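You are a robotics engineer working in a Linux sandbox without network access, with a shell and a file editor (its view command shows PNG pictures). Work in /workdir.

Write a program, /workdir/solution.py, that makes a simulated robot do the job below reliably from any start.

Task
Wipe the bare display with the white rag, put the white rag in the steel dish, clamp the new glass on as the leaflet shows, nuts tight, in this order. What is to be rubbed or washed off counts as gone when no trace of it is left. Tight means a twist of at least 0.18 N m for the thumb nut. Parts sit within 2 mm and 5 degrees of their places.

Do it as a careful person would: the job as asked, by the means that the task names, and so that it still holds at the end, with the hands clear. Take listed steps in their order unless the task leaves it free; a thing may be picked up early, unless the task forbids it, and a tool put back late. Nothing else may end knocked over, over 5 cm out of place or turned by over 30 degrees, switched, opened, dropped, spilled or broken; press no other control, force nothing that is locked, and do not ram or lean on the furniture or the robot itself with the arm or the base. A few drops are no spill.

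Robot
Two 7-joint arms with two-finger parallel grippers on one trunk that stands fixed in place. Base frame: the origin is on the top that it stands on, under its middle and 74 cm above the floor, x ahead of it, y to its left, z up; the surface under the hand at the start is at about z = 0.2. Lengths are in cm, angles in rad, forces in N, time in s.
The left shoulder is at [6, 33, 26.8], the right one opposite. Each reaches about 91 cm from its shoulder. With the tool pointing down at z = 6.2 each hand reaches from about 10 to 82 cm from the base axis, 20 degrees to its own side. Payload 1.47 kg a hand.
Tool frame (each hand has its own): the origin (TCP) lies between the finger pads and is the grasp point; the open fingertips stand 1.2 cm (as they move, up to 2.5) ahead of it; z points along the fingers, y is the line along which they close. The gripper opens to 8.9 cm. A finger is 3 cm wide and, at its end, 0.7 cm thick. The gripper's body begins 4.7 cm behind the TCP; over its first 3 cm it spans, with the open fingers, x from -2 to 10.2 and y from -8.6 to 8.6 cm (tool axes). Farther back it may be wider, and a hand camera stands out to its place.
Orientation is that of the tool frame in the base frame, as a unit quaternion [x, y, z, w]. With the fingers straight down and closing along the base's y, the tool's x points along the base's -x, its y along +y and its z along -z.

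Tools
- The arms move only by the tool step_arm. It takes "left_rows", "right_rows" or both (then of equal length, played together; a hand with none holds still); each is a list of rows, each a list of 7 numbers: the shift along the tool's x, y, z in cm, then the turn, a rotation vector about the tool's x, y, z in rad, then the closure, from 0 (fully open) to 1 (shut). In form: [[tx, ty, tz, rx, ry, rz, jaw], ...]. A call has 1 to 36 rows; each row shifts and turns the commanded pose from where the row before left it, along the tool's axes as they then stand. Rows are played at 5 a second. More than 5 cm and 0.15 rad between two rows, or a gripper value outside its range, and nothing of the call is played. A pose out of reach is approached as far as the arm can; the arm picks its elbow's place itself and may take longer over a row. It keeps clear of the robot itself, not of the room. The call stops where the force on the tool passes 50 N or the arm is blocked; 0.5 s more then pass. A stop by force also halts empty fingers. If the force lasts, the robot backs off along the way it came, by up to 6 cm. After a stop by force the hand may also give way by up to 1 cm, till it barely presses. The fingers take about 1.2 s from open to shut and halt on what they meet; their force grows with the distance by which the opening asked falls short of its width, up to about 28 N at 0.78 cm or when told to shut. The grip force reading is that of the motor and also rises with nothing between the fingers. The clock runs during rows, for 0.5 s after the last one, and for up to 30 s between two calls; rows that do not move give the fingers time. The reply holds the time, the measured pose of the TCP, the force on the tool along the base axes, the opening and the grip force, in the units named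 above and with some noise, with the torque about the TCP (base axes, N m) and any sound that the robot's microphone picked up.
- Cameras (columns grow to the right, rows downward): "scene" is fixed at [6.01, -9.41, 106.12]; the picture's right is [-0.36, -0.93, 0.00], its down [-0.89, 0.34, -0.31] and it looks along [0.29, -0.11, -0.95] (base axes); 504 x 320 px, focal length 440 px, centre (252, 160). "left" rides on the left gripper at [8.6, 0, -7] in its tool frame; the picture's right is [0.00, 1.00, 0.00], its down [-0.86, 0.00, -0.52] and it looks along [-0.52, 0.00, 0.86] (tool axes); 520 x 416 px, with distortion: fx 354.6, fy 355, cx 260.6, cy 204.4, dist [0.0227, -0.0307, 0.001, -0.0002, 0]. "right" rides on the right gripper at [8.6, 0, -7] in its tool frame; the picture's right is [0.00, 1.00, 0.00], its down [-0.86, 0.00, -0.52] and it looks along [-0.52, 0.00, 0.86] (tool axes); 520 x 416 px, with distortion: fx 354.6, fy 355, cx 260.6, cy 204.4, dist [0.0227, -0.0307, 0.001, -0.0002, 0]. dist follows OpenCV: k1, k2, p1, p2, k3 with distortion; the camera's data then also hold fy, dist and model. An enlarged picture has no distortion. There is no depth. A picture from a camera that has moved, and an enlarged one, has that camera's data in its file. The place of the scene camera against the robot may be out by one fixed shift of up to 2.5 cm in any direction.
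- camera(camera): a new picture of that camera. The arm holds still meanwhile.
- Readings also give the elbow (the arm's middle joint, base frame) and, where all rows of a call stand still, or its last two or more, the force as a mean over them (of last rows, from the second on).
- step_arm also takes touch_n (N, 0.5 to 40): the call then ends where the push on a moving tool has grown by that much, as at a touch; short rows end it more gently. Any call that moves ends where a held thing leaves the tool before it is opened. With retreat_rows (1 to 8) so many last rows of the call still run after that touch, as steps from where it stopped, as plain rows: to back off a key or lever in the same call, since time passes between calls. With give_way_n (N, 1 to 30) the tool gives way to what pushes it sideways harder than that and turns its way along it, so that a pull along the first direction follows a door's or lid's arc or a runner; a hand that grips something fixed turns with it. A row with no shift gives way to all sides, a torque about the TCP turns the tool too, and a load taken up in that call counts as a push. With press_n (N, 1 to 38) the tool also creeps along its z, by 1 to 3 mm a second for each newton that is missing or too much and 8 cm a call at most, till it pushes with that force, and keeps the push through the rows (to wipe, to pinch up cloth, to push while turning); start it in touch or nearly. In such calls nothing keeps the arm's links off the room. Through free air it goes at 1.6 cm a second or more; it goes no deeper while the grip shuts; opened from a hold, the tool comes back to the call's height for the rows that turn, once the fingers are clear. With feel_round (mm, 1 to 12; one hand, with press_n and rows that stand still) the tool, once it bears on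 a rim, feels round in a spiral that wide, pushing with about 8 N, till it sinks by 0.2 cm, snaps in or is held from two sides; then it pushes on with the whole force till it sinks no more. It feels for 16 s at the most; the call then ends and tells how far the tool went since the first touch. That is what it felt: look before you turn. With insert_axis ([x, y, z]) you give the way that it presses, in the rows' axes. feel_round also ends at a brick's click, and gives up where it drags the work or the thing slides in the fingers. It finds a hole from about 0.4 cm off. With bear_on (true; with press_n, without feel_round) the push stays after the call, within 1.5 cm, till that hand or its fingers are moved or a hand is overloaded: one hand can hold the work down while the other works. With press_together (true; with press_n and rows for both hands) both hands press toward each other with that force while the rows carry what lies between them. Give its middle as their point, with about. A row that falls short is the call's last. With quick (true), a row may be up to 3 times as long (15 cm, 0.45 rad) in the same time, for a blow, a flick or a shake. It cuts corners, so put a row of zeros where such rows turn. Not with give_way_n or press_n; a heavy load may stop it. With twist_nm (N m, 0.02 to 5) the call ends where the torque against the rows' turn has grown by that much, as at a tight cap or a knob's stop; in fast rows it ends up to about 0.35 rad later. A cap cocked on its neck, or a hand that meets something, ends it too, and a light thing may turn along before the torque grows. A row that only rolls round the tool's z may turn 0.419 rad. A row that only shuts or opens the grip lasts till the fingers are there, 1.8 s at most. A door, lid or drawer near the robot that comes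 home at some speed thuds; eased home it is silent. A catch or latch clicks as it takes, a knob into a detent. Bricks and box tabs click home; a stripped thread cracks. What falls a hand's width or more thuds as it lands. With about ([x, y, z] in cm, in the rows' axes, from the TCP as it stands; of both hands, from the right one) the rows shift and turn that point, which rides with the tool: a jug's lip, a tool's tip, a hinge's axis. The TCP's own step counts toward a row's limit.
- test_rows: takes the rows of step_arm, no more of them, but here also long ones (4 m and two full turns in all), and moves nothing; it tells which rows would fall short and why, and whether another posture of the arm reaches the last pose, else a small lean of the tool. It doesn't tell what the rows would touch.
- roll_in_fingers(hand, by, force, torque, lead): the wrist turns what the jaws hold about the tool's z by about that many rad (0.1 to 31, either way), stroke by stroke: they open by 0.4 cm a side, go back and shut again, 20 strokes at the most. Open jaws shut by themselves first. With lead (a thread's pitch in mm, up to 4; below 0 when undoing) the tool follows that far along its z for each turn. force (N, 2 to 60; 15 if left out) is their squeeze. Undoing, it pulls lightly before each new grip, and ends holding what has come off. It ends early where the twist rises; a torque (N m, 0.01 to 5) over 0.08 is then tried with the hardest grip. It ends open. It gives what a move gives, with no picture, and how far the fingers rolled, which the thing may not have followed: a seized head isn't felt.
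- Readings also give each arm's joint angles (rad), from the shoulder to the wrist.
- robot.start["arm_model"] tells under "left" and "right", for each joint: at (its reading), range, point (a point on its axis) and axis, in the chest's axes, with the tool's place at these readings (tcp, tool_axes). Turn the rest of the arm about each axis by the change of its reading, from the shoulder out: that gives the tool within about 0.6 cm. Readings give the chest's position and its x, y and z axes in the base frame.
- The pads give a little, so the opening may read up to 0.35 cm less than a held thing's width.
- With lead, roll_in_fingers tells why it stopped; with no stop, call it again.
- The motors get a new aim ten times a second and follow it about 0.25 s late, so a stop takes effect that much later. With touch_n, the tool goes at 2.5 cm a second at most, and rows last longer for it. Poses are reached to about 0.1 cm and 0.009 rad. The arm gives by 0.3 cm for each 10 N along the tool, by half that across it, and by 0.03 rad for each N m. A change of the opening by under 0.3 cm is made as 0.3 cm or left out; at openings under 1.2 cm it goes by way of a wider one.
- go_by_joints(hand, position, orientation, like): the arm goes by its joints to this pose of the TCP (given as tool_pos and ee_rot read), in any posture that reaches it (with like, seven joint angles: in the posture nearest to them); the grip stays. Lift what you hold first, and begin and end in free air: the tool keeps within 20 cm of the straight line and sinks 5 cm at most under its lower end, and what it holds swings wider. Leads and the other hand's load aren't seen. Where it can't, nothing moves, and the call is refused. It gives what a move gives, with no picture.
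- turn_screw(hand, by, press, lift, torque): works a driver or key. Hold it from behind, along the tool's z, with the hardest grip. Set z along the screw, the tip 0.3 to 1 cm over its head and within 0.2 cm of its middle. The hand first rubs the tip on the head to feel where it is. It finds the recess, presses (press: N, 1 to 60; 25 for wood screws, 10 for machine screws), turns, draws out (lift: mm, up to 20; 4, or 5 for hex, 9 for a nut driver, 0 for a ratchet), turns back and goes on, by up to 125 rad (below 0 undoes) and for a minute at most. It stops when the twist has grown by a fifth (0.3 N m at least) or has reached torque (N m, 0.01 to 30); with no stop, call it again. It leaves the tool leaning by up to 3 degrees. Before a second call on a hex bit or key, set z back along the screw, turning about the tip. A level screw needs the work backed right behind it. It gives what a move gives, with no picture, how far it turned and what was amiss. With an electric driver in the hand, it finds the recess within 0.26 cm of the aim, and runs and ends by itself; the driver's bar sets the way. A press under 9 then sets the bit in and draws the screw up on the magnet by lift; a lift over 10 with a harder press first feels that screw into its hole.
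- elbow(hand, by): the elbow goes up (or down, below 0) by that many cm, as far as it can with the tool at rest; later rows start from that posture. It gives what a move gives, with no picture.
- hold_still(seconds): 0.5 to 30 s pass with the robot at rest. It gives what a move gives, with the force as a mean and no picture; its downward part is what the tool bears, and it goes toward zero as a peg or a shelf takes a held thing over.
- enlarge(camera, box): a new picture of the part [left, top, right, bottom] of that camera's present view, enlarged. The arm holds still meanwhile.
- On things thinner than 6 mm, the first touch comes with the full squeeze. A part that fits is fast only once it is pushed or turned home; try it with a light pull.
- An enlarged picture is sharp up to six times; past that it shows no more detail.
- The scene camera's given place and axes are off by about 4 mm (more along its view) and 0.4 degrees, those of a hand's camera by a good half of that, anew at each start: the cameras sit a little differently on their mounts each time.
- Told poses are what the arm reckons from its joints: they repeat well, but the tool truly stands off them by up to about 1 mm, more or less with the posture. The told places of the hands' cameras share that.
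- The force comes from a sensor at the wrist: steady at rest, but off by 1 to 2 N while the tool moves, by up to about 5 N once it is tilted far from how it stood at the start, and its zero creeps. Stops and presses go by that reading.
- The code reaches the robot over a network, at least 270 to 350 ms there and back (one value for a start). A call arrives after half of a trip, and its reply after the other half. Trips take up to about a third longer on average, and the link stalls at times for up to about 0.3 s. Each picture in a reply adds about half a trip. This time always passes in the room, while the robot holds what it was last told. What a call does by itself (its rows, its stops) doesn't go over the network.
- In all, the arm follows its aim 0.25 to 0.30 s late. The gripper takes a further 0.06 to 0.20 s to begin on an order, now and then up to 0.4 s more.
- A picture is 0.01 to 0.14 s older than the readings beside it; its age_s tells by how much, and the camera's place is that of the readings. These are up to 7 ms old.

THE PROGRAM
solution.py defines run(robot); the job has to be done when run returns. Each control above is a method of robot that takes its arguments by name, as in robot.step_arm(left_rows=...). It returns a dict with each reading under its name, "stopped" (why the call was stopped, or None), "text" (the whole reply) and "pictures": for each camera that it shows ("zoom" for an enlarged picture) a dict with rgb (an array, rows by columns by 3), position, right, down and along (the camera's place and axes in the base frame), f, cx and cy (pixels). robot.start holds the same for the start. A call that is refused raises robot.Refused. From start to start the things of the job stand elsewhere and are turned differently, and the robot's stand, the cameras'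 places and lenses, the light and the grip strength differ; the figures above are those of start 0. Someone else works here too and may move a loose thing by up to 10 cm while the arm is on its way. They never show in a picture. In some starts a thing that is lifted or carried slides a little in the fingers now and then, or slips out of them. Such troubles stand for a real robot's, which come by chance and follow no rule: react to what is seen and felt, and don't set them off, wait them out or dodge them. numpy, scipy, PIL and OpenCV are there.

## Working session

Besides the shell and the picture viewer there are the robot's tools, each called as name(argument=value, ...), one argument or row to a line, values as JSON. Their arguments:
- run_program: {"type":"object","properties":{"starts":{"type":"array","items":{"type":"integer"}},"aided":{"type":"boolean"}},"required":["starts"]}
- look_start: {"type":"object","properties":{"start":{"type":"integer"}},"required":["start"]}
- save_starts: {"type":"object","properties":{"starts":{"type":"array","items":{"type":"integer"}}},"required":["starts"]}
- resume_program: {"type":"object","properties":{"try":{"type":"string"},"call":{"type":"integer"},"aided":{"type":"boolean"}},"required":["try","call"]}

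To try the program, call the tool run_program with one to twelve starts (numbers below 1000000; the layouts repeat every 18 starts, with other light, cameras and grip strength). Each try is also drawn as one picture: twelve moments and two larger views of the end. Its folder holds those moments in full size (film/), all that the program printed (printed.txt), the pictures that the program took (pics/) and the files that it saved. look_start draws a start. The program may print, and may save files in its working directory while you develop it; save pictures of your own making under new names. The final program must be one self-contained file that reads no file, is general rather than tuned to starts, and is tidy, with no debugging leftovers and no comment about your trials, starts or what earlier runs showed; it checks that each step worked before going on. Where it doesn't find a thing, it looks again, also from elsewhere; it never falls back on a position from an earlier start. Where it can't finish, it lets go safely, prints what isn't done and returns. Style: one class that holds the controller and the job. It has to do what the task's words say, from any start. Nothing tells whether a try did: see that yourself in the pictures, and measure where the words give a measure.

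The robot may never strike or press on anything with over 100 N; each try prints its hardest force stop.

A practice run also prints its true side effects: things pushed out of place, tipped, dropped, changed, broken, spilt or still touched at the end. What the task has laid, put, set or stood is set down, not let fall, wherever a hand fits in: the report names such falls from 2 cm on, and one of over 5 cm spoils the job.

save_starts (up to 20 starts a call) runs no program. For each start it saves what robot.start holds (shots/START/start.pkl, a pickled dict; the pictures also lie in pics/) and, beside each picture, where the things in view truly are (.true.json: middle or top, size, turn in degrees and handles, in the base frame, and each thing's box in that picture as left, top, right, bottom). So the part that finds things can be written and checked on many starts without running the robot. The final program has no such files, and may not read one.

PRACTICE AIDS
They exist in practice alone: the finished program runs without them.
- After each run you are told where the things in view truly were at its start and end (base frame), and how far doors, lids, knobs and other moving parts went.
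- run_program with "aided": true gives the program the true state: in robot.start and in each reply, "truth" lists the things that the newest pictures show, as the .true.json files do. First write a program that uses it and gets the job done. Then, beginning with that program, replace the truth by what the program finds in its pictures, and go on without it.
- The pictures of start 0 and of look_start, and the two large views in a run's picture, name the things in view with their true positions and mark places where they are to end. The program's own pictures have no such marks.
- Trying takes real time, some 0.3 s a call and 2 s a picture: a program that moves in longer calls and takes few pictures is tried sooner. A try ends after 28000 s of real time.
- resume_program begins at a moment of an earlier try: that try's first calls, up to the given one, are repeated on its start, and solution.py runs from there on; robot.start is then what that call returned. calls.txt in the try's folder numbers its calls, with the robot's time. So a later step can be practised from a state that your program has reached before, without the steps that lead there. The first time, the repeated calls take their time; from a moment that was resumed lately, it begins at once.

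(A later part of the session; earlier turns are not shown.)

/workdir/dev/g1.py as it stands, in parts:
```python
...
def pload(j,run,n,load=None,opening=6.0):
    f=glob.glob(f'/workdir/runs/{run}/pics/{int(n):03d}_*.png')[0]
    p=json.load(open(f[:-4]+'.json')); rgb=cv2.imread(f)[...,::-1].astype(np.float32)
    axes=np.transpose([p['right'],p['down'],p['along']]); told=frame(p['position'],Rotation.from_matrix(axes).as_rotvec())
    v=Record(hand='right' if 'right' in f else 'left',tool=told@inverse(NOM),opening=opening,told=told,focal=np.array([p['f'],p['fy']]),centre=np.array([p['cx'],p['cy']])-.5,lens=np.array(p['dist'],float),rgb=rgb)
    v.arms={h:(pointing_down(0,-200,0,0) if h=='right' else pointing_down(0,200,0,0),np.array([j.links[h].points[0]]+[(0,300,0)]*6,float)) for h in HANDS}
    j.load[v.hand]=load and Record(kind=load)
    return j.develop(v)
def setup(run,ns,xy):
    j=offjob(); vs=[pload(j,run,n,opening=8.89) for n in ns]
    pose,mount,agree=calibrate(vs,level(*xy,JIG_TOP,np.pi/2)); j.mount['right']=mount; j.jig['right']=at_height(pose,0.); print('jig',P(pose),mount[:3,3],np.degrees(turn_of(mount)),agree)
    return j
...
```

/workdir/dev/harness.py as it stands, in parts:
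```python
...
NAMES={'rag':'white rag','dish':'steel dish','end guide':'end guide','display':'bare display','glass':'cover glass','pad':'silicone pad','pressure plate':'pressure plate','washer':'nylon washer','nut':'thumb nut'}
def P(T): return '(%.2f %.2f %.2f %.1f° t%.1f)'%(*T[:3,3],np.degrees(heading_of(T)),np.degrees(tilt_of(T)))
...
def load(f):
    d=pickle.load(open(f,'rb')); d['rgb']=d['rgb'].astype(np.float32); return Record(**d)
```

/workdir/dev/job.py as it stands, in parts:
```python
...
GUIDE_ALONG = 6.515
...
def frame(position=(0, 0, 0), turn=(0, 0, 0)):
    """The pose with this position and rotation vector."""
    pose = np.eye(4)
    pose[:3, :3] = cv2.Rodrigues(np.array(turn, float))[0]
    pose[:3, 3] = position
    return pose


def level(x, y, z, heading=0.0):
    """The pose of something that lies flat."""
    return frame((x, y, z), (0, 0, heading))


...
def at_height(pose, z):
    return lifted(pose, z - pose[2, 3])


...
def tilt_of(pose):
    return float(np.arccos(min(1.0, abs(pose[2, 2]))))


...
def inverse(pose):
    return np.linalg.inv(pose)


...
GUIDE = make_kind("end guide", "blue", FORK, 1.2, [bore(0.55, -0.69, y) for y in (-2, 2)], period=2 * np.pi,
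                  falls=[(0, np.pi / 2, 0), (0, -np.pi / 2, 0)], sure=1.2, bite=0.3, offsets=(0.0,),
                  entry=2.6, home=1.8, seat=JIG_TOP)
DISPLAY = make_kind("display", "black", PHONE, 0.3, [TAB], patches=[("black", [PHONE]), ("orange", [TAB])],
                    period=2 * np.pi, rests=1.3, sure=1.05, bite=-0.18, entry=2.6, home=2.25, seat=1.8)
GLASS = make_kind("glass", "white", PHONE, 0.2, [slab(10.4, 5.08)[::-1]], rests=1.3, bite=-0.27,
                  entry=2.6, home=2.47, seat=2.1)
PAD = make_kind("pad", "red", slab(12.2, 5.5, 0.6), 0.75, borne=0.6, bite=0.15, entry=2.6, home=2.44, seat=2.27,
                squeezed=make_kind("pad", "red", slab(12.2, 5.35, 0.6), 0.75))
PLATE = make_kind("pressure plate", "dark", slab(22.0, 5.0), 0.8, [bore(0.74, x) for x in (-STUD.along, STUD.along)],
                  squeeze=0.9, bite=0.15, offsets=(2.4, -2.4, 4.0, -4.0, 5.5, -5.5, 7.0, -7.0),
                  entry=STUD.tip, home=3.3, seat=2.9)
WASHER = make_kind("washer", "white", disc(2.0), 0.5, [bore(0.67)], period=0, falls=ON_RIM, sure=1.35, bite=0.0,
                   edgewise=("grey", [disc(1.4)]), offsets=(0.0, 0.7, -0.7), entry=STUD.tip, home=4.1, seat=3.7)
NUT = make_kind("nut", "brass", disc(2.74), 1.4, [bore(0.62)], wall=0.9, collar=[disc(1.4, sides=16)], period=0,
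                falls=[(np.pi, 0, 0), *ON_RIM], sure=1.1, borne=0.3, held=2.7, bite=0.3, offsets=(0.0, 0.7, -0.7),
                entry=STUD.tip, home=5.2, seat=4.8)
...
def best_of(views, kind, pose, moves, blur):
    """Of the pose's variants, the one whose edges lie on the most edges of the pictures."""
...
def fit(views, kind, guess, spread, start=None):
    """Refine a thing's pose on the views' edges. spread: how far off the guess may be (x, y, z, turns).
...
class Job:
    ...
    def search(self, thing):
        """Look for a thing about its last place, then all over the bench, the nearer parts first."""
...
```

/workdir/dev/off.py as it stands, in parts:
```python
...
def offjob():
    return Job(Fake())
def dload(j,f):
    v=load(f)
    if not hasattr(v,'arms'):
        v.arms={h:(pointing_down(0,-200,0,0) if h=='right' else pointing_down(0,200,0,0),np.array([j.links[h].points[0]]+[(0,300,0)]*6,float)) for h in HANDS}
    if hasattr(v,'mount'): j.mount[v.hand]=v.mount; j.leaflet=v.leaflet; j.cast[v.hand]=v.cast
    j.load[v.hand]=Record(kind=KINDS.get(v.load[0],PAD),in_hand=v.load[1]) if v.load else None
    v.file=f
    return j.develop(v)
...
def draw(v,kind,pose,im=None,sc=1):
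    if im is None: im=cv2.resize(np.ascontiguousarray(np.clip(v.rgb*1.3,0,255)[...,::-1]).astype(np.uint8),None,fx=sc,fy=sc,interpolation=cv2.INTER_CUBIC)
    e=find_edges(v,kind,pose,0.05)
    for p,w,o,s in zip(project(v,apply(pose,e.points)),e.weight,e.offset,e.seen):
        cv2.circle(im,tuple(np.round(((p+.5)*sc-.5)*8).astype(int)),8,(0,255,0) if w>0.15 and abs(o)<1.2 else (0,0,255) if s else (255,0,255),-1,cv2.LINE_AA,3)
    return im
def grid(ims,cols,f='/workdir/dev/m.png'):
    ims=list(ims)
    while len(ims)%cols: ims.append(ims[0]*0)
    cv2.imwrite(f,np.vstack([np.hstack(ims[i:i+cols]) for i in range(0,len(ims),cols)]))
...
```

```bash
cd /workdir; cat > dev/s2.py <<'E'
import glob,re,collections,numpy as np,sys
for want in sys.argv[1:]:
  Z=[]
  print('=====',want)
  for f in sorted(glob.glob('/workdir/runs/0[23][0-9]*/log.txt')):
    if int(f.split('/')[-2][:3])<24: continue
    kind=None; seq=[]; t0=0
    for l in open(f):
        m=re.search(r'== (\w+) ?(\w*)',l)
        if m: kind=m.group(2) if m.group(1)=='place_on_jig' else m.group(1); seq=[]
        if kind!=want: continue
        tm=re.match(r'\[ *([\d.]+)',l); t=float(tm.group(1)) if tm else t0
        m=re.search(r'lower to ([\d.]+) (\w+) ([\d.]+) part ([\d.]+)',l)
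        if m: seq.append(m.group(2)[0]+m.group(4))
        m=re.search(r'FELT.*(\[.*\])',l)
        if m: seq.append('F'+m.group(1).replace(' ','')+'%.0fs'%(t-t0))
        if 'Mishap' in l or 'DROP' in l: seq.append('X')
        m=re.search(r'sits (\d+) (\w+) \((.*?)\) ([\d.]+)/([\d.]+)(.*)',l)
        if m:
            if len(seq)==1: Z.append(float(seq[0][1:]))
            elif any(s[0]=='F' for s in seq) or m.group(2)!='True': print(f.split('/')[-2][:3],f.split('/')[-2][-3:],' '.join(seq[-6:]),m.group(2),m.group(4),m.group(6)[5:])
            seq=[]
        t0=t
  print('direct',len(Z),np.percentile(Z,[0,10,50,90,100]))
E
python3 dev/s2.py guide display glass pad plate
```

```text
===== guide
024 142 t2.16 F[-0.02,0.11,-0.8]0s True 0.93  [28.0, -21.6] [1.4, 2.6] y-90.0 t0
024 177 t2.18 F[-0.25,-0.03,-0.81]0s True 0.95  [28.0, -26.5] [1.4, 2.6] y-89.0 t0
026 306 t2.15 F[-0.07,-0.02,-0.06]0s True 0.94  [28.0, -31.5] [1.4, 2.6] y-90.0 t0
027 400 t2.17 F[-0.18,0.04,-0.8]0s True 0.93  [27.9, -31.5] [1.4, 2.6] y-90.0 t0
027 407 t2.13 F[-0.1,0.06,-0.26]18s True 0.98  [28.0, -26.5] [1.4, 2.6] y-89.0 t0
027 408 t2.16 F[-0.02,0.11,-0.79]0s True 0.95  [28.0, -21.6] [1.4, 2.6] y-90.0 t0
027 410 t2.23 F[-0.05,-0.12,-0.78]0s True 0.93  [23.0, -21.5] [1.4, 2.6] y-90.0 t0
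028 421 X X X t2.27 F[0.01,0.11,-0.77]0s True 0.94  [28.0, -21.5] [1.4, 2.6] y-90.0 t180
028 423 t2.05 F[-0.1,0.01,0.02]0s True 0.93  [28.0, -31.6] [1.4, 2.6] y-90.0 t0
028 427 t2.04 F[-0.09,0.11,-0.32]0s True 0.91  [23.0, -26.5] [1.4, 2.6] y-90.0 t0
028 428 X t2.16 F[-0.1,0.13,-0.81]0s True 0.93  [23.0, -21.6] [1.4, 2.6] y-90.0 t0
036 445 t2.11 F[-0.06,0.07,-0.05]18s True 0.94  [23.0, -26.5] [1.4, 2.6] y-89.0 t0
036 446 t2.13 F[0.0,0.08,0.0]0s True 0.94  [23.0, -21.5] [1.4, 2.6] y-90.0 t0
036 448 t2.09 F[0.08,0.14,-0.79]0s True 0.89  [27.9, -21.6] [1.4, 2.6] y-90.0 t0
036 450 t2.04 F[-0.08,-0.05,-0.08]18s True 0.99  [28.0, -31.5] [1.4, 2.6] y-91.0 t0
036 453 t2.06 F[-0.07,0.15,-0.24]18s True 0.88  [27.9, -26.6] [1.4, 2.6] y-89.0 t0
038 465 X X t2.06 F[0.14,0.13,-0.8]0s True 0.91  [28.0, -26.6] [1.4, 2.6] y-90.0 t180
038 469 t2.06 F[0.0,0.11,-0.19]0s True 0.89  [28.0, -26.6] [1.4, 2.6] y-90.0 t0
038 476 X X f2.93 t0.14 t2.20 F[-0.03,0.2,-0.9]0s True 0.95  [28.0, -26.5] [1.4, 2.6] y-90.0 t0
direct 35 [1.35  1.364 1.43  1.47  1.52 ]
===== display
024 128 t2.50 F[0.04,-0.13,0.01]0s True 0.84  [28.0, -20.1] [1.8, 2.1] y-90.0 t0
024 131 t2.64 F[-0.31,0.1,-0.81]0s True 0.84  [28.0, -20.0] [1.8, 2.1] y-90.0 t0
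024 134 t2.60 F[-0.01,-0.1,0.01]0s True 0.78  [28.0, -20.1] [1.8, 2.1] y-90.0 t0
024 141 X t2.34 F[0.07,0.06,-0.56]0s True 0.76  [28.0, -20.1] [1.8, 2.1] y-90.0 t0
024 159 t2.57 F[-0.01,0.13,0.01]0s True 0.85  [28.0, -20.0] [1.8, 2.1] y-90.0 t0
024 177 t2.46 F[-0.01,-0.01,-0.54]0s True 0.84  [28.1, -20.0] [1.8, 2.1] y-90.0 t0
026 307 t2.57 F[0.07,-0.04,-0.11]0s True 0.88  [28.1, -20.1] [1.8, 2.1] y-90.0 t0
026 310 X X X X t2.57 F[-0.04,0.06,-0.76]0s True 0.82  [28.0, -25.1] [1.8, 2.1] y-90.0 t0
027 401 X t2.52 F[-0.09,0.07,-0.68]0s True 0.79  [27.9, -20.0] [1.8, 2.1] y-90.0 t0
027 402 t2.50 F[-0.05,0.16,-0.22]18s True 0.78  [23.0, -25.0] [1.8, 2.1] y-91.0 t0
027 404 t2.56 F[0.0,-0.08,-0.05]0s True 0.80  [28.0, -20.1] [1.8, 2.1] y-90.0 t0
027 408 t2.44 F[0.09,0.01,-0.15]0s True 0.81  [28.1, -15.0] [1.8, 2.1] y-90.0 t0
027 409 t2.56 F[0.02,-0.03,-0.21]0s True 0.84  [23.1, -20.1] [1.8, 2.1] y-90.0 t0
028 420 X X f2.96 t0.44 t2.54 F[0.0,0.25,-0.61]0s True 0.75  [23.0, -25.0] [1.8, 2.1] y-90.0 t0
028 425 X X X t2.55 F[-0.08,0.28,-0.59]18s True 0.85  [27.9, -20.0] [1.8, 2.1] y-90.0 t0
028 426 X X t2.56 F[-0.07,0.0,-0.27]0s True 0.82  [27.9, -15.0] [1.8, 2.1] y-90.0 t0
036 445 t2.58 F[-0.07,0.05,-0.75]0s True 0.84  [23.0, -20.0] [1.8, 2.1] y-90.0 t0
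036 447 t2.55 F[-0.03,-0.03,-0.51]0s True 0.86  [28.0, -20.1] [1.8, 2.1] y-90.0 t0
036 448 t2.52 F[0.11,-0.06,-0.04]0s True 0.81  [28.1, -15.1] [1.8, 2.1] y-90.0 t0
036 451 t2.37 F[-0.2,0.22,-0.19]18s True 0.70  [28.1, -20.0] [1.6, 3.8] y-89.0 t19
036 454 t2.60 F[0.0,0.02,-0.77]0s True 0.79  [28.0, -25.1] [1.8, 2.1] y-90.0 t0
036 455 t2.55 F[-0.07,-0.09,-0.07]0s True 0.87  [28.0, -20.1] [1.8, 2.1] y-91.0 t0
038 466 X X t2.55 F[-0.02,0.02,-0.24]18s True 0.89  [28.0, -15.0] [1.8, 2.1] y-90.0 t0
038 467 t2.58 F[0.0,-0.02,-0.61]0s True 0.87  [28.0, -25.1] [1.8, 2.1] y-90.0 t0
038 468 t2.51 F[0.06,0.06,-0.2]0s True 0.82  [28.1, -25.0] [1.8, 2.1] y-90.0 t0
038 469 X X f2.92 t1.32 t2.56 F[-0.02,-0.05,-0.19]0s True 0.80  [28.0, -20.1] [1.8, 2.1] y-90.0 t0
direct 25 [1.76  1.778 1.82  1.866 1.91 ]
===== glass
024 132 t2.57 F[-0.16,0.04,-0.2]17s True 1.00  [23.0, -25.1] [2.1, 2.3] y-90.0 t0
024 151 t2.55 F[-0.18,-0.18,-0.22]18s True 0.92  [28.0, -15.1] [2.1, 2.3] y90.0 t0
026 304 t2.56 F[-0.08,0.01,-0.13]18s True 0.95  [28.0, -15.0] [2.1, 2.3] y90.0 t0
026 313 X X t2.84 F[-0.11,0.02,-0.22]18s t2.46 True 0.93  [28.0, -15.1] [2.1, 2.3] y90.0 t0
027 401 t2.48 F[-0.02,-0.13,-0.04]0s True 0.92  [28.0, -20.1] [2.1, 2.3] y-90.0 t0
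027 405 t2.47 F[-0.03,-0.09,-0.02]0s True 0.99  [28.0, -25.1] [2.1, 2.3] y90.0 t0
027 408 t2.61 F[-0.2,0.05,-0.18]18s False 0.98  [27.9, -15.1] [2.1, 2.8] y89.0 t2
027 408 X t2.53 F[-0.12,0.33,-0.14]0s True 0.99  [27.9, -15.0] [2.1, 2.3] y90.0 t0
028 421 X X f3.02 t1.29 t2.49 F[-0.06,0.12,0.0]0s True 0.91  [27.9, -15.0] [1.8, 2.0] y89.0 t0
028 425 X X f2.91 t1.47 t2.32 False 1.00  [28.0, -20.0] [2.1, 2.8] y-90.0 t2
028 427 X X t2.42 False 1.00  [23.0, -20.1] [2.1, 2.8] y90.0 t2
036 446 t2.56 F[-0.13,0.01,-0.23]18s True 0.94  [23.0, -15.0] [2.1, 2.3] y90.0 t0
036 451 t2.53 F[-0.04,-0.04,-0.2]0s True 1.00  [28.0, -20.1] [2.1, 2.3] y-90.0 t0
038 469 X X t2.56 F[-0.13,0.01,-0.01]0s True 0.94  [28.0, -20.2] [2.1, 2.8] y-91.0 t2
direct 34 [2.09  2.263 2.33  2.38  2.45 ]
===== pad
026 309 X X X t2.44 F[0.33,0.48,-0.2]18s False 0.47  [28.2, -19.5] [2.2, 3.3] y-92.0 t2
038 469 t2.60 F[-0.13,-0.79,-0.06]9s True 0.76  [28.0, -20.7] [2.2, 3.5] y-90.0 t3
direct 45 [2.05 2.2  2.23 2.28 2.3 ]
===== plate
024 128 t3.56 F[-0.06,0.01,-0.64]0s True 0.81  [27.9, -20.0] [2.9, 3.7] y-90.0 t0
024 133 t3.61 F[-0.04,-0.16,-0.12]0s True 0.86  [28.0, -15.1] [2.9, 3.7] y-90.0 t0
024 138 t3.60 F[-0.1,-0.17,-0.68]0s True 0.86  [28.0, -15.1] [2.9, 3.7] y-90.0 t0
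024 141 t3.60 F[-0.12,0.1,-0.68]0s True 0.83  [28.0, -20.0] [2.9, 3.7] y-90.0 t0
024 145 t5.77 F[-0.03,-0.14,-0.77]0s True 0.92  [28.0, -20.0] [2.9, 3.7] y-90.0 t0
024 151 t5.42 F[-0.07,-0.08,-0.73]0s True 0.92  [28.0, -14.9] [2.9, 3.7] y-90.0 t0
026 304 X X t3.61 F[-0.05,0.0,-0.51]0s True 0.81  [28.0, -15.0] [2.9, 3.7] y-90.0 t0
026 310 X X t5.80 F[-0.04,0.15,-2.86]0s True 0.83  [28.0, -25.0] [2.9, 3.7] y90.0 t0
027 400 t5.21 F[0.02,0.18,-0.71]0s True 0.80  [28.0, -24.9] [2.9, 3.7] y90.0 t0
027 401 t3.59 F[-0.01,0.04,-0.67]0s True 0.80  [28.0, -20.0] [2.9, 3.7] y-90.0 t0
027 406 t5.83 F[-0.03,0.06,-0.67]0s True 0.86  [27.9, -20.1] [2.9, 3.7] y90.0 t0
027 407 t3.62 F[0.03,-0.01,-0.68]0s True 0.90  [28.1, -19.9] [2.9, 3.7] y90.0 t0
027 410 t5.77 F[-0.02,-0.2,-2.89]0s True 0.85  [23.0, -15.0] [2.9, 3.7] y-90.0 t0
028 420 X X t3.60 F[-0.04,-0.09,-0.66]0s True 0.74  [23.0, -25.0] [2.9, 3.7] y90.0 t0
028 421 X X t2.62 False 0.82  [28.0, -15.1] [2.6, 3.5] y-90.0 t180
028 423 X X t5.75 F[0.02,-0.11,-0.22]19s True 0.90  [28.0, -25.1] [2.8, 3.6] y90.0 t0
028 424 t3.58 F[-0.07,-0.18,-0.93]0s True 0.88  [28.0, -20.1] [2.6, 3.5] y90.0 t0
028 426 X X X t3.36 F[0.0,-0.11,-0.06]18s True 0.75  [28.0, -15.1] [2.9, 3.7] y-90.0 t0
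028 428 X X t5.74 F[-0.02,-0.08,-2.35]0s True 0.58  [23.0, -15.0] [2.7, 4.5] y-90.0 t2
036 446 t5.24 F[-0.16,-0.05,-0.67]0s True 0.90  [22.9, -14.9] [2.9, 3.7] y-90.0 t0
036 448 t3.58 F[-0.11,-0.18,-0.69]0s True 0.83  [27.9, -15.1] [2.9, 3.7] y-90.0 t0
036 449 t5.57 F[0.08,-0.09,-1.31]0s t5.66 F[-0.15,-0.08,-0.06]20s True 0.89  [27.9, -25.1] [2.9, 3.7] y90.0 t0
036 451 t5.42 F[0.1,-0.2,-0.65]0s True 0.86  [28.1, -20.1] [2.9, 3.7] y-90.0 t0
038 466 t3.57 F[-0.1,-0.09,-0.53]0s False 0.74  [27.9, -15.0] [2.7, 4.5] y-90.0 t2
038 469 t5.77 F[-0.12,-0.28,-2.52]0s True 0.68  [28.0, -20.0] [2.7, 4.4] y-90.0 t3
038 475 t4.11 F[-0.03,-0.09,-0.66]0s True 0.91  [27.9, -15.0] [2.9, 3.7] y-90.0 t0
direct 29 [2.63  2.87  2.94  2.982 3.18 ]
```

```bash
cd /workdir; for r in 026_start311:display 026_start313:display 036_start451:display 028_start428:plate 038_start469:plate; do d=${r%:*}; echo "== $d"; cat runs/$d/printed.txt | head -5; grep -n "sits\|==\|Mishap\|FELT\|lower to.*part" runs/$d/log.txt | grep -A16 "place_on_jig.* ${r#*:}" | cut -c1-170; done
```

```text
== 026_start311
Mishap: the display slipped out of the fingers.
Mishap: the glass slipped out of the fingers.
Mishap: the glass slipped out of the fingers.
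Mishap: the glass slipped out of the fingers.
Mishap: the glass slipped out of the fingers.
27:[ 122.8|  209] == place_on_jig display #6
34:Mishap: the display slipped out of the fingers.
42:[ 176.1|  282]   lower to 3.39 touch 4.17 part 2.12
43:[ 179.1|  287]   sits 23 True (-0.06 0.02 0.01 -0.5° t1.3) 0.63/1.00 TRUE [28.0, -20.1] [1.8, 2.9] y-90.0 t4
44:[ 179.1|  287] == place_on_jig glass #7
51:Mishap: the glass slipped out of the fingers.
58:Mishap: the glass slipped out of the fingers.
65:Mishap: the glass slipped out of the fingers.
72:Mishap: the glass slipped out of the fingers.
79:Mishap: the glass slipped out of the fingers.
86:Mishap: the glass slipped out of the fingers.
87:[ 301.1|  435] == recover #8
88:[ 303.8|  438] == park #9
89:[ 303.8|  438] == park #10
== 026_start313
Mishap: the display slipped out of the fingers.
Mishap: the fingers met something at the display.
Mishap: the fingers met something at the display.
Mishap: the display could not be taken up.
Mishap: the glass slipped out of the fingers.
27:[ 112.0|  183] == place_on_jig display #6
34:Mishap: the display slipped out of the fingers.
41:Mishap: the fingers met something at the display.
45:Mishap: the fingers met something at the display.
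70:Mishap: the display could not be taken up.
85:[ 397.2|  632]   lower to 3.03 touch 4.00 part 2.21
86:[ 400.0|  637]   sits 48 True (0.20 -0.03 0.04 -0.1° t1.4) 0.66/1.00 TRUE [27.9, -15.4] [1.8, 2.9] y-91.0 t4
87:[ 400.0|  637] == place_on_jig glass #7
94:Mishap: the glass slipped out of the fingers.
102:[ 451.5|  705]   lower to 3.47 touch 4.71 part 2.84
103:[ 469.0|  740]    FELT {'the left tool went since the first touch': [-0.11, 0.02, -0.22]}
106:[ 477.1|  756]   lower to 3.44 touch 4.26 part 2.46
107:[ 479.9|  761]   sits 57 True (-0.04 0.01 -0.04 0.3° t0.1) 0.93/1.00 TRUE [28.0, -15.1] [2.1, 2.3] y90.0 t0
108:[ 479.9|  761] == place_on_jig pad #8
114:[ 507.8|  807]   lower to 4.06 touch 4.55 part 2.28
115:[ 510.8|  812]   sits 61 True (-0.00 -0.03 -0.00 0.1° t0.2) 0.98/1.00 TRUE [28.0, -15.0] [2.2, 3.0] y-90.0 t0
116:[ 510.8|  812] == place_on_jig plate #9
== 036_start451
Not done
Not done
The job is done.
62:[ 399.9|  717] == place_on_jig display #6
68:[ 423.3|  770]   lower to 3.17 touch 4.37 part 2.37
69:[ 440.8|  872]    FELT {'the right tool went since the first touch': [-0.2, 0.22, -0.19]}
70:[ 444.6|  882]   sits 44 True (0.00 0.01 -0.05 0.9° t0.5) 0.70/1.00 TRUE [28.1, -20.0] [1.6, 3.8] y-89.0 t19
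71:[ 444.6|  882] == place_on_jig glass #7
77:[ 471.2|  924]   lower to 3.42 touch 4.40 part 2.53
79:[ 479.1|  940]    FELT {'the right tool went since the first touch': [-0.04, -0.04, -0.2]}
80:[ 482.1|  946]   sits 48 True (-0.09 -0.01 -0.01 -0.0° t0.1) 1.00/1.00 TRUE [28.0, -20.1] [2.1, 2.3] y-90.0 t0
81:[ 482.1|  946] == place_on_jig pad #8
87:[ 509.6|  993]   lower to 4.07 touch 4.56 part 2.24
88:[ 512.4|  999]   sits 52 True (-0.05 0.02 0.01 -0.3° t0.1) 0.95/1.00 TRUE [28.0, -20.1] [2.3, 3.0] y-90.0 t0
89:[ 512.4|  999] == place_on_jig plate #9
96:[ 536.8| 1038]   lower to 4.74 touch 7.76 part 5.42
98:[ 544.8| 1055]    FELT {'the right tool went since the first touch': [0.1, -0.2, -0.65]}
99:[ 547.6| 1061]   sits 56 True (-0.15 -0.06 0.06 -0.2° t0.5) 0.86/0.66 TRUE [28.1, -20.1] [2.9, 3.7] y-90.0 t0
100:[ 547.6| 1061] == place_on_jig washer #10
107:[ 575.9| 1105]   lower to 5.76 touch 8.27 part 5.72
== 028_start428
Mishap: the fingers met something at the end guide.
Not done
The job is done.
82:[ 353.7|  537] == place_on_jig plate #9
89:Mishap: the pressure plate slipped out of the fingers.
96:[ 416.3|  631]   lower to 4.86 touch 8.16 part 5.74
98:[ 420.7|  639]    FELT {'the right tool went since the first touch': [-0.02, -0.08, -2.35]}
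99:[ 423.6|  648]   sits 52 True (0.16 -0.00 0.15 0.4° t1.1) 0.58/0.61 TRUE [23.0, -15.0] [2.7, 4.5] y-90.0 t2
100:[ 423.6|  648] == place_on_jig washer #10
107:[ 452.4|  691]   lower to 5.77 touch 8.32 part 5.80
109:[ 458.1|  703]    FELT {'the right tool went since the first touch': [-0.06, -0.04, -0.81]}
110:[ 461.7|  710]   sits 56 True (0.06 0.04 0.08 -0.0° t0.2) 0.85/1.00 TRUE [22.9, -24.6] [3.7, 4.2] y-68.0 t0
111:[ 461.7|  710] == place_on_jig washer #11
118:[ 492.4|  757]   lower to 5.80 touch 6.24 part 3.74
119:[ 495.0|  764]   sits 60 True (0.02 0.03 0.09 -0.0° t0.3) 0.88/1.00 TRUE [23.0, -5.4] [3.7, 4.2] y27.0 t0
120:[ 495.0|  764] == place_on_jig nut #12
127:Mishap: the nut slipped out of the fingers.
134:[ 584.2|  883]   lower to 7.13 touch 7.76 part 4.91
135:[ 587.1|  887]   sits 70 True (-0.04 -0.04 0.09 -0.0° t0.2) 0.98/1.00 TRUE [23.0, -24.6] [4.8, 6.2] y-112.0 t0
136:[ 587.1|  887] == place_on_jig nut #13
== 038_start469
Not done
Not done
The job is done.
83:[ 450.0|  615] == place_on_jig plate #9
90:[ 474.7|  646]   lower to 4.78 touch 8.18 part 5.77
92:[ 481.4|  656]    FELT {'the right tool went since the first touch': [-0.12, -0.28, -2.52]}
93:[ 484.4|  661]   sits 44 True (0.21 0.05 0.15 -0.0° t0.9) 0.68/0.66 TRUE [28.0, -20.0] [2.7, 4.4] y-90.0 t3
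94:[ 484.4|  661] == place_on_jig washer #10
101:Mishap: the washer slipped out of the fingers.
109:Mishap: the washer was not found.
110:Mishap: time.
111:Mishap: time.
112:Mishap: time.
113:Mishap: time.
115:[ 842.0| 1051] == place_on_jig washer #11
122:Mishap: the washer slipped out of the fingers.
125:Mishap: the washer is out of reach.
128:Mishap: the washer is out of reach.
131:Mishap: the washer is out of reach.
134:Mishap: the washer is out of reach.
```

```bash
cd /workdir; ls runs/*/v*sits_at.pkl | wc -l; ls runs/*/v*sits_at.pkl | sed 's/.*v[0-9]*_//' | sort | uniq -c; df -h . | tail -1; du -sh runs
```

```text
853
     85 display_sits_at.pkl
     79 glass_sits_at.pkl
     88 guide_sits_at.pkl
    280 nut_sits_at.pkl
     80 pad_sits_at.pkl
     77 plate_sits_at.pkl
    164 washer_sits_at.pkl
/dev/vda        252G   12G   70G  15% /
11G	runs
```

```bash
cd /workdir/dev; cat > g2.py <<'E'
from off import *
K={'guide':GUIDE,'display':DISPLAY,'glass':GLASS,'pad':PAD,'plate':PLATE,'washer':WASHER,'nut':NUT}
def cases(name):
    j=offjob(); kind=K[name]; out=[]
    for f in sorted(glob.glob(f'/workdir/runs/*/v*_{name}_sits_at.pkl')):
        v=load(f)
        if not hasattr(v,'now') or v.jig is None: continue
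        v=dload(j,f); x=(inverse(v.jig)@v.tool)[0,3]
        along={'guide':-GUIDE_ALONG}.get(name,np.sign(x)*9.6 if not kind.period else 0)
        goal=v.jig@level(along,0,kind.seat,np.pi*(name=='display'))
        c=[t for t in v.now if t['name']==NAMES[kind.name] and 'foot_top_z' in t]
        if not c: continue
        t=min(c,key=lambda t:np.hypot(*(np.array(t['centre'][:2])-goal[:2,3])))
        if name=='nut' and t['foot_top_z'][0]<4.45: goal=at_height(goal,4.2)
        bad=(t.get('tilt',0)%180>=2) or np.hypot(*(np.array(t['centre'][:2])-goal[:2,3]))>0.3 or abs(t['foot_top_z'][0]-goal[2,3])>0.25
        out.append((v,goal,bad,f.split('/')[-2]+'/'+f.split('/')[-1][:4],'%s %s t%s'%(t['centre'][:2],t['foot_top_z'],t.get('tilt'))))
    return out
def verdict(kind,goal,seen,least=0.5):
    off=inverse(goal)@seen.pose
    return seen.support>=least and np.hypot(*off[:2, 3]) < 0.25 and abs(off[2, 3]) < 0.35 and tilt_of(off) * kind.size[0] < 0.45
SP=(0.3,0.3,0.2,0.03,0.03,0.03)
def rival(view,kind,goal):
    half=kind.size[0]/2; rise=min(kind.entry-kind.seat,1.0)
    res=[]
    for end in (1,-1):
        up=frame((0,0,rise/2),(0,-end*rise/2/half,0))
        moves=[level(end*x,y,0,t)@up for x in np.arange(0,1.21,0.1) for y in np.arange(-0.4,0.41,0.1) for t in (-0.04,-0.02,0,0.02,0.04)]
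        res.append(fit([view],kind,best_of([view],kind,goal,moves,0.05),(0.2,0.2,0.05,0.02,0.01,0.03)))
    return max(res,key=lambda s:s.support)
if __name__=='__main__':
  for name in sys.argv[1:]:
    kind=K[name]; C=cases(name); D=[]
    if name=='glass':
        import g1; j=g1.setup('042_start557',(21,23,26,28),(28,-25)); C.append((g1.pload(j,'042_start557',167,None,6.7),j.jig['right']@level(0,0,GLASS.seat),True,'557',''))
    for v,goal,bad,f,t in C:
        a=fit([v],kind,goal,SP); b=rival(v,kind,goal)
        if bad or b.support>a.support-0.02 and not verdict(kind,goal,b) or not verdict(kind,goal,a): print(name,f,'BAD' if bad else 'ok ',t,'| %.2f'%a.support,int(verdict(kind,goal,a)),P(inverse(goal)@a.pose),'| %.2f'%b.support,int(verdict(kind,goal,b)),P(inverse(goal)@b.pose))
        if not bad: D.append((a.support,b.support-a.support))
    print(name,len(C),np.percentile(D,[0,2,10,50,90,100],axis=0).T)
E
time python3 g2.py display glass pad plate
```

```text
display 024_start177/v032 BAD [28.1, -20.0] [1.8, 2.1] t0 | 0.84 1 (-0.12 0.03 -0.01 0.1° t0.5) | 0.66 0 (0.01 0.11 0.41 0.8° t3.5)
display 026_start311/v023 BAD [28.0, -20.1] [1.8, 2.9] t4 | 0.63 1 (-0.06 0.02 0.01 -0.5° t1.3) | 0.87 0 (0.05 0.08 0.36 0.0° t3.7)
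display 026_start313/v048 BAD [27.9, -15.4] [1.8, 2.9] t4 | 0.66 1 (0.20 -0.03 0.04 -0.1° t1.4) | 0.86 0 (0.32 -0.10 0.40 -0.6° t3.7)
display 036_start451/v044 BAD [28.1, -20.0] [1.6, 3.8] t19 | 0.70 1 (0.00 0.01 -0.05 0.9° t0.5) | 0.51 0 (-0.13 0.09 0.40 0.2° t3.8)
display 85 [[ 0.75  0.75  0.78  0.82  0.88  0.95]
 [-0.35 -0.34 -0.3  -0.24 -0.18 -0.12]]
jig (27.93 -24.99 1.40 90.2° t0.0) [ 0.09 -0.17 -0.08] [0.08 0.05 0.06] 0.9625
glass 024_start177/v036 BAD [28.1, -20.0] [2.1, 2.3] t0 | 0.93 1 (0.06 -0.05 -0.03 0.3° t0.5) | 0.70 0 (0.01 -0.09 0.22 0.7° t2.2)
glass 027_start408/v036 BAD [27.9, -15.1] [2.1, 2.8] t2 | 0.98 0 (-0.02 0.13 0.19 -1.3° t2.3) | 0.95 0 (-0.04 0.13 0.22 -1.3° t2.5)
glass 028_start421/v055 BAD [27.9, -15.0] [1.8, 2.0] t0 | 0.91 1 (0.02 0.06 -0.32 -0.6° t0.1) | 0.61 0 (0.23 0.16 0.22 -0.0° t3.1)
glass 028_start424/v058 BAD [28.0, -20.0] [1.8, 2.0] t0 | 0.94 1 (-0.03 -0.05 -0.27 0.3° t0.1) | 0.64 0 (-0.21 -0.15 0.23 0.9° t2.7)
glass 028_start425/v042 BAD [28.0, -20.0] [2.1, 2.8] t2 | 1.00 0 (0.01 0.02 0.23 -0.1° t2.1) | 1.00 0 (-0.00 0.02 0.25 -0.1° t2.2)
glass 028_start427/v032 BAD [23.0, -20.1] [2.1, 2.8] t2 | 1.00 0 (-0.15 -0.02 0.21 0.2° t2.3) | 1.00 0 (-0.14 -0.02 0.23 0.3° t2.3)
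glass 038_start469/v036 BAD [28.0, -20.2] [2.1, 2.8] t2 | 0.94 1 (-0.17 0.05 0.18 -0.8° t2.0) | 0.93 0 (-0.19 0.05 0.23 -0.8° t2.3)
glass 557 BAD  | 0.61 1 (-0.03 0.08 0.01 -0.3° t0.7) | 1.00 0 (0.44 0.12 0.24 0.3° t2.7)
glass 80 [[ 0.91  0.92  0.93  0.99  1.    1.  ]
 [-0.34 -0.34 -0.32 -0.29 -0.24 -0.14]]
pad 022_start122/v045 BAD [23.1, -15.3] [2.2, 3.3] t2 | 0.95 0 (-0.15 -0.08 0.10 -0.0° t2.5) | 1.00 0 (-0.28 -0.08 0.15 -0.0° t1.7)
pad 024_start177/v040 BAD [28.1, -20.0] [2.2, 3.0] t0 | 1.00 1 (0.07 -0.09 -0.00 0.1° t0.4) | 0.83 1 (0.02 -0.07 0.14 -0.1° t1.4)
pad 026_start309/v038 BAD [28.2, -19.5] [2.2, 3.3] t2 | 0.47 0 (0.20 0.01 -0.04 -0.2° t0.3) | 0.91 0 (0.50 -0.21 0.14 -1.6° t1.9)
pad 028_start421/v065 BAD [28.1, -15.0] [2.0, 2.7] t0 | 1.00 1 (0.06 -0.04 -0.27 0.2° t0.1) | 0.49 0 (0.01 0.04 0.17 0.4° t1.5)
pad 028_start424/v066 BAD [28.1, -20.0] [2.0, 2.7] t0 | 0.98 1 (0.03 -0.08 -0.34 -0.0° t0.3) | 0.69 0 (-0.22 0.01 0.13 -0.6° t2.1)
pad 038_start465/v064 BAD [28.1, -20.0] [1.8, 2.5] t0 | 0.72 1 (0.04 -0.08 -0.33 -0.0° t0.8) | 0.59 1 (-0.18 0.02 0.15 -0.5° t1.8)
pad 038_start469/v040 BAD [28.0, -20.7] [2.2, 3.5] t3 | 0.76 1 (0.03 0.03 0.17 -0.6° t2.1) | 0.98 0 (-0.87 0.04 0.19 -0.6° t1.9)
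pad 80 [[ 0.9   0.91  0.91  0.97  0.99  1.  ]
 [-0.29 -0.26 -0.22 -0.18 -0.1   0.01]]
plate 024_start177/v044 BAD [28.1, -20.0] [2.9, 3.7] t0 | 0.83 1 (0.04 -0.04 0.05 0.0° t0.2) | 0.61 0 (-0.10 -0.07 0.49 -0.0° t2.4)
plate 028_start421/v075 BAD [28.0, -15.1] [2.6, 3.5] t180 | 0.82 0 (0.14 -0.03 0.19 0.2° t1.8) | 0.71 0 (-0.29 0.02 0.48 -0.3° t2.7)
plate 028_start424/v070 BAD [28.0, -20.1] [2.6, 3.5] t0 | 0.88 1 (-0.10 0.00 -0.27 -0.4° t0.3) | 0.56 0 (0.36 -0.15 0.49 -0.8° t2.7)
plate 028_start428/v052 BAD [23.0, -15.0] [2.7, 4.5] t2 | 0.58 1 (0.16 -0.00 0.15 0.4° t1.1) | 0.88 0 (0.12 -0.07 0.47 0.0° t2.0)
plate 038_start465/v068 BAD [28.0, -20.0] [2.6, 3.5] t0 | 0.80 1 (0.10 -0.02 -0.24 0.1° t0.6) | 0.56 0 (-0.08 -0.04 0.50 -0.3° t2.8)
plate 038_start466/v052 BAD [27.9, -15.0] [2.7, 4.5] t2 | 0.74 0 (-0.08 0.10 0.19 -0.1° t1.7) | 0.57 0 (-0.14 0.02 0.53 0.1° t2.6)
plate 038_start469/v044 BAD [28.0, -20.0] [2.7, 4.4] t3 | 0.68 1 (0.21 0.05 0.15 -0.0° t0.9) | 0.66 0 (0.15 -0.03 0.48 -0.1° t2.1)
plate 038_start470/v069 BAD [28.1, -20.0] [2.7, 4.5] t3 | 0.77 0 (-0.03 -0.02 0.22 0.2° t2.2) | 0.65 0 (-0.03 0.04 0.53 0.1° t2.4)
plate 77 [[ 0.63  0.67  0.74  0.84  0.9   0.96]
 [-0.32 -0.31 -0.27 -0.19 -0.09 -0.04]]
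real	0m25.210s
user	0m22.633s
sys	0m2.529s
```

```bash
cd /workdir/dev; python3 - <<'E'
from g2 import *
ims=[]
for name,want in (('display','036_start451/v044'),('plate','038_start469/v044'),('plate','038_start466/v052'),('plate','028_start428/v052')):
    for v,goal,bad,f,t in cases(name):
        if f==want: ims.append(draw(v,K[name],fit([v],K[name],goal,SP).pose,sc=2))
grid(ims,2)
E
```

```text
(no output)
```

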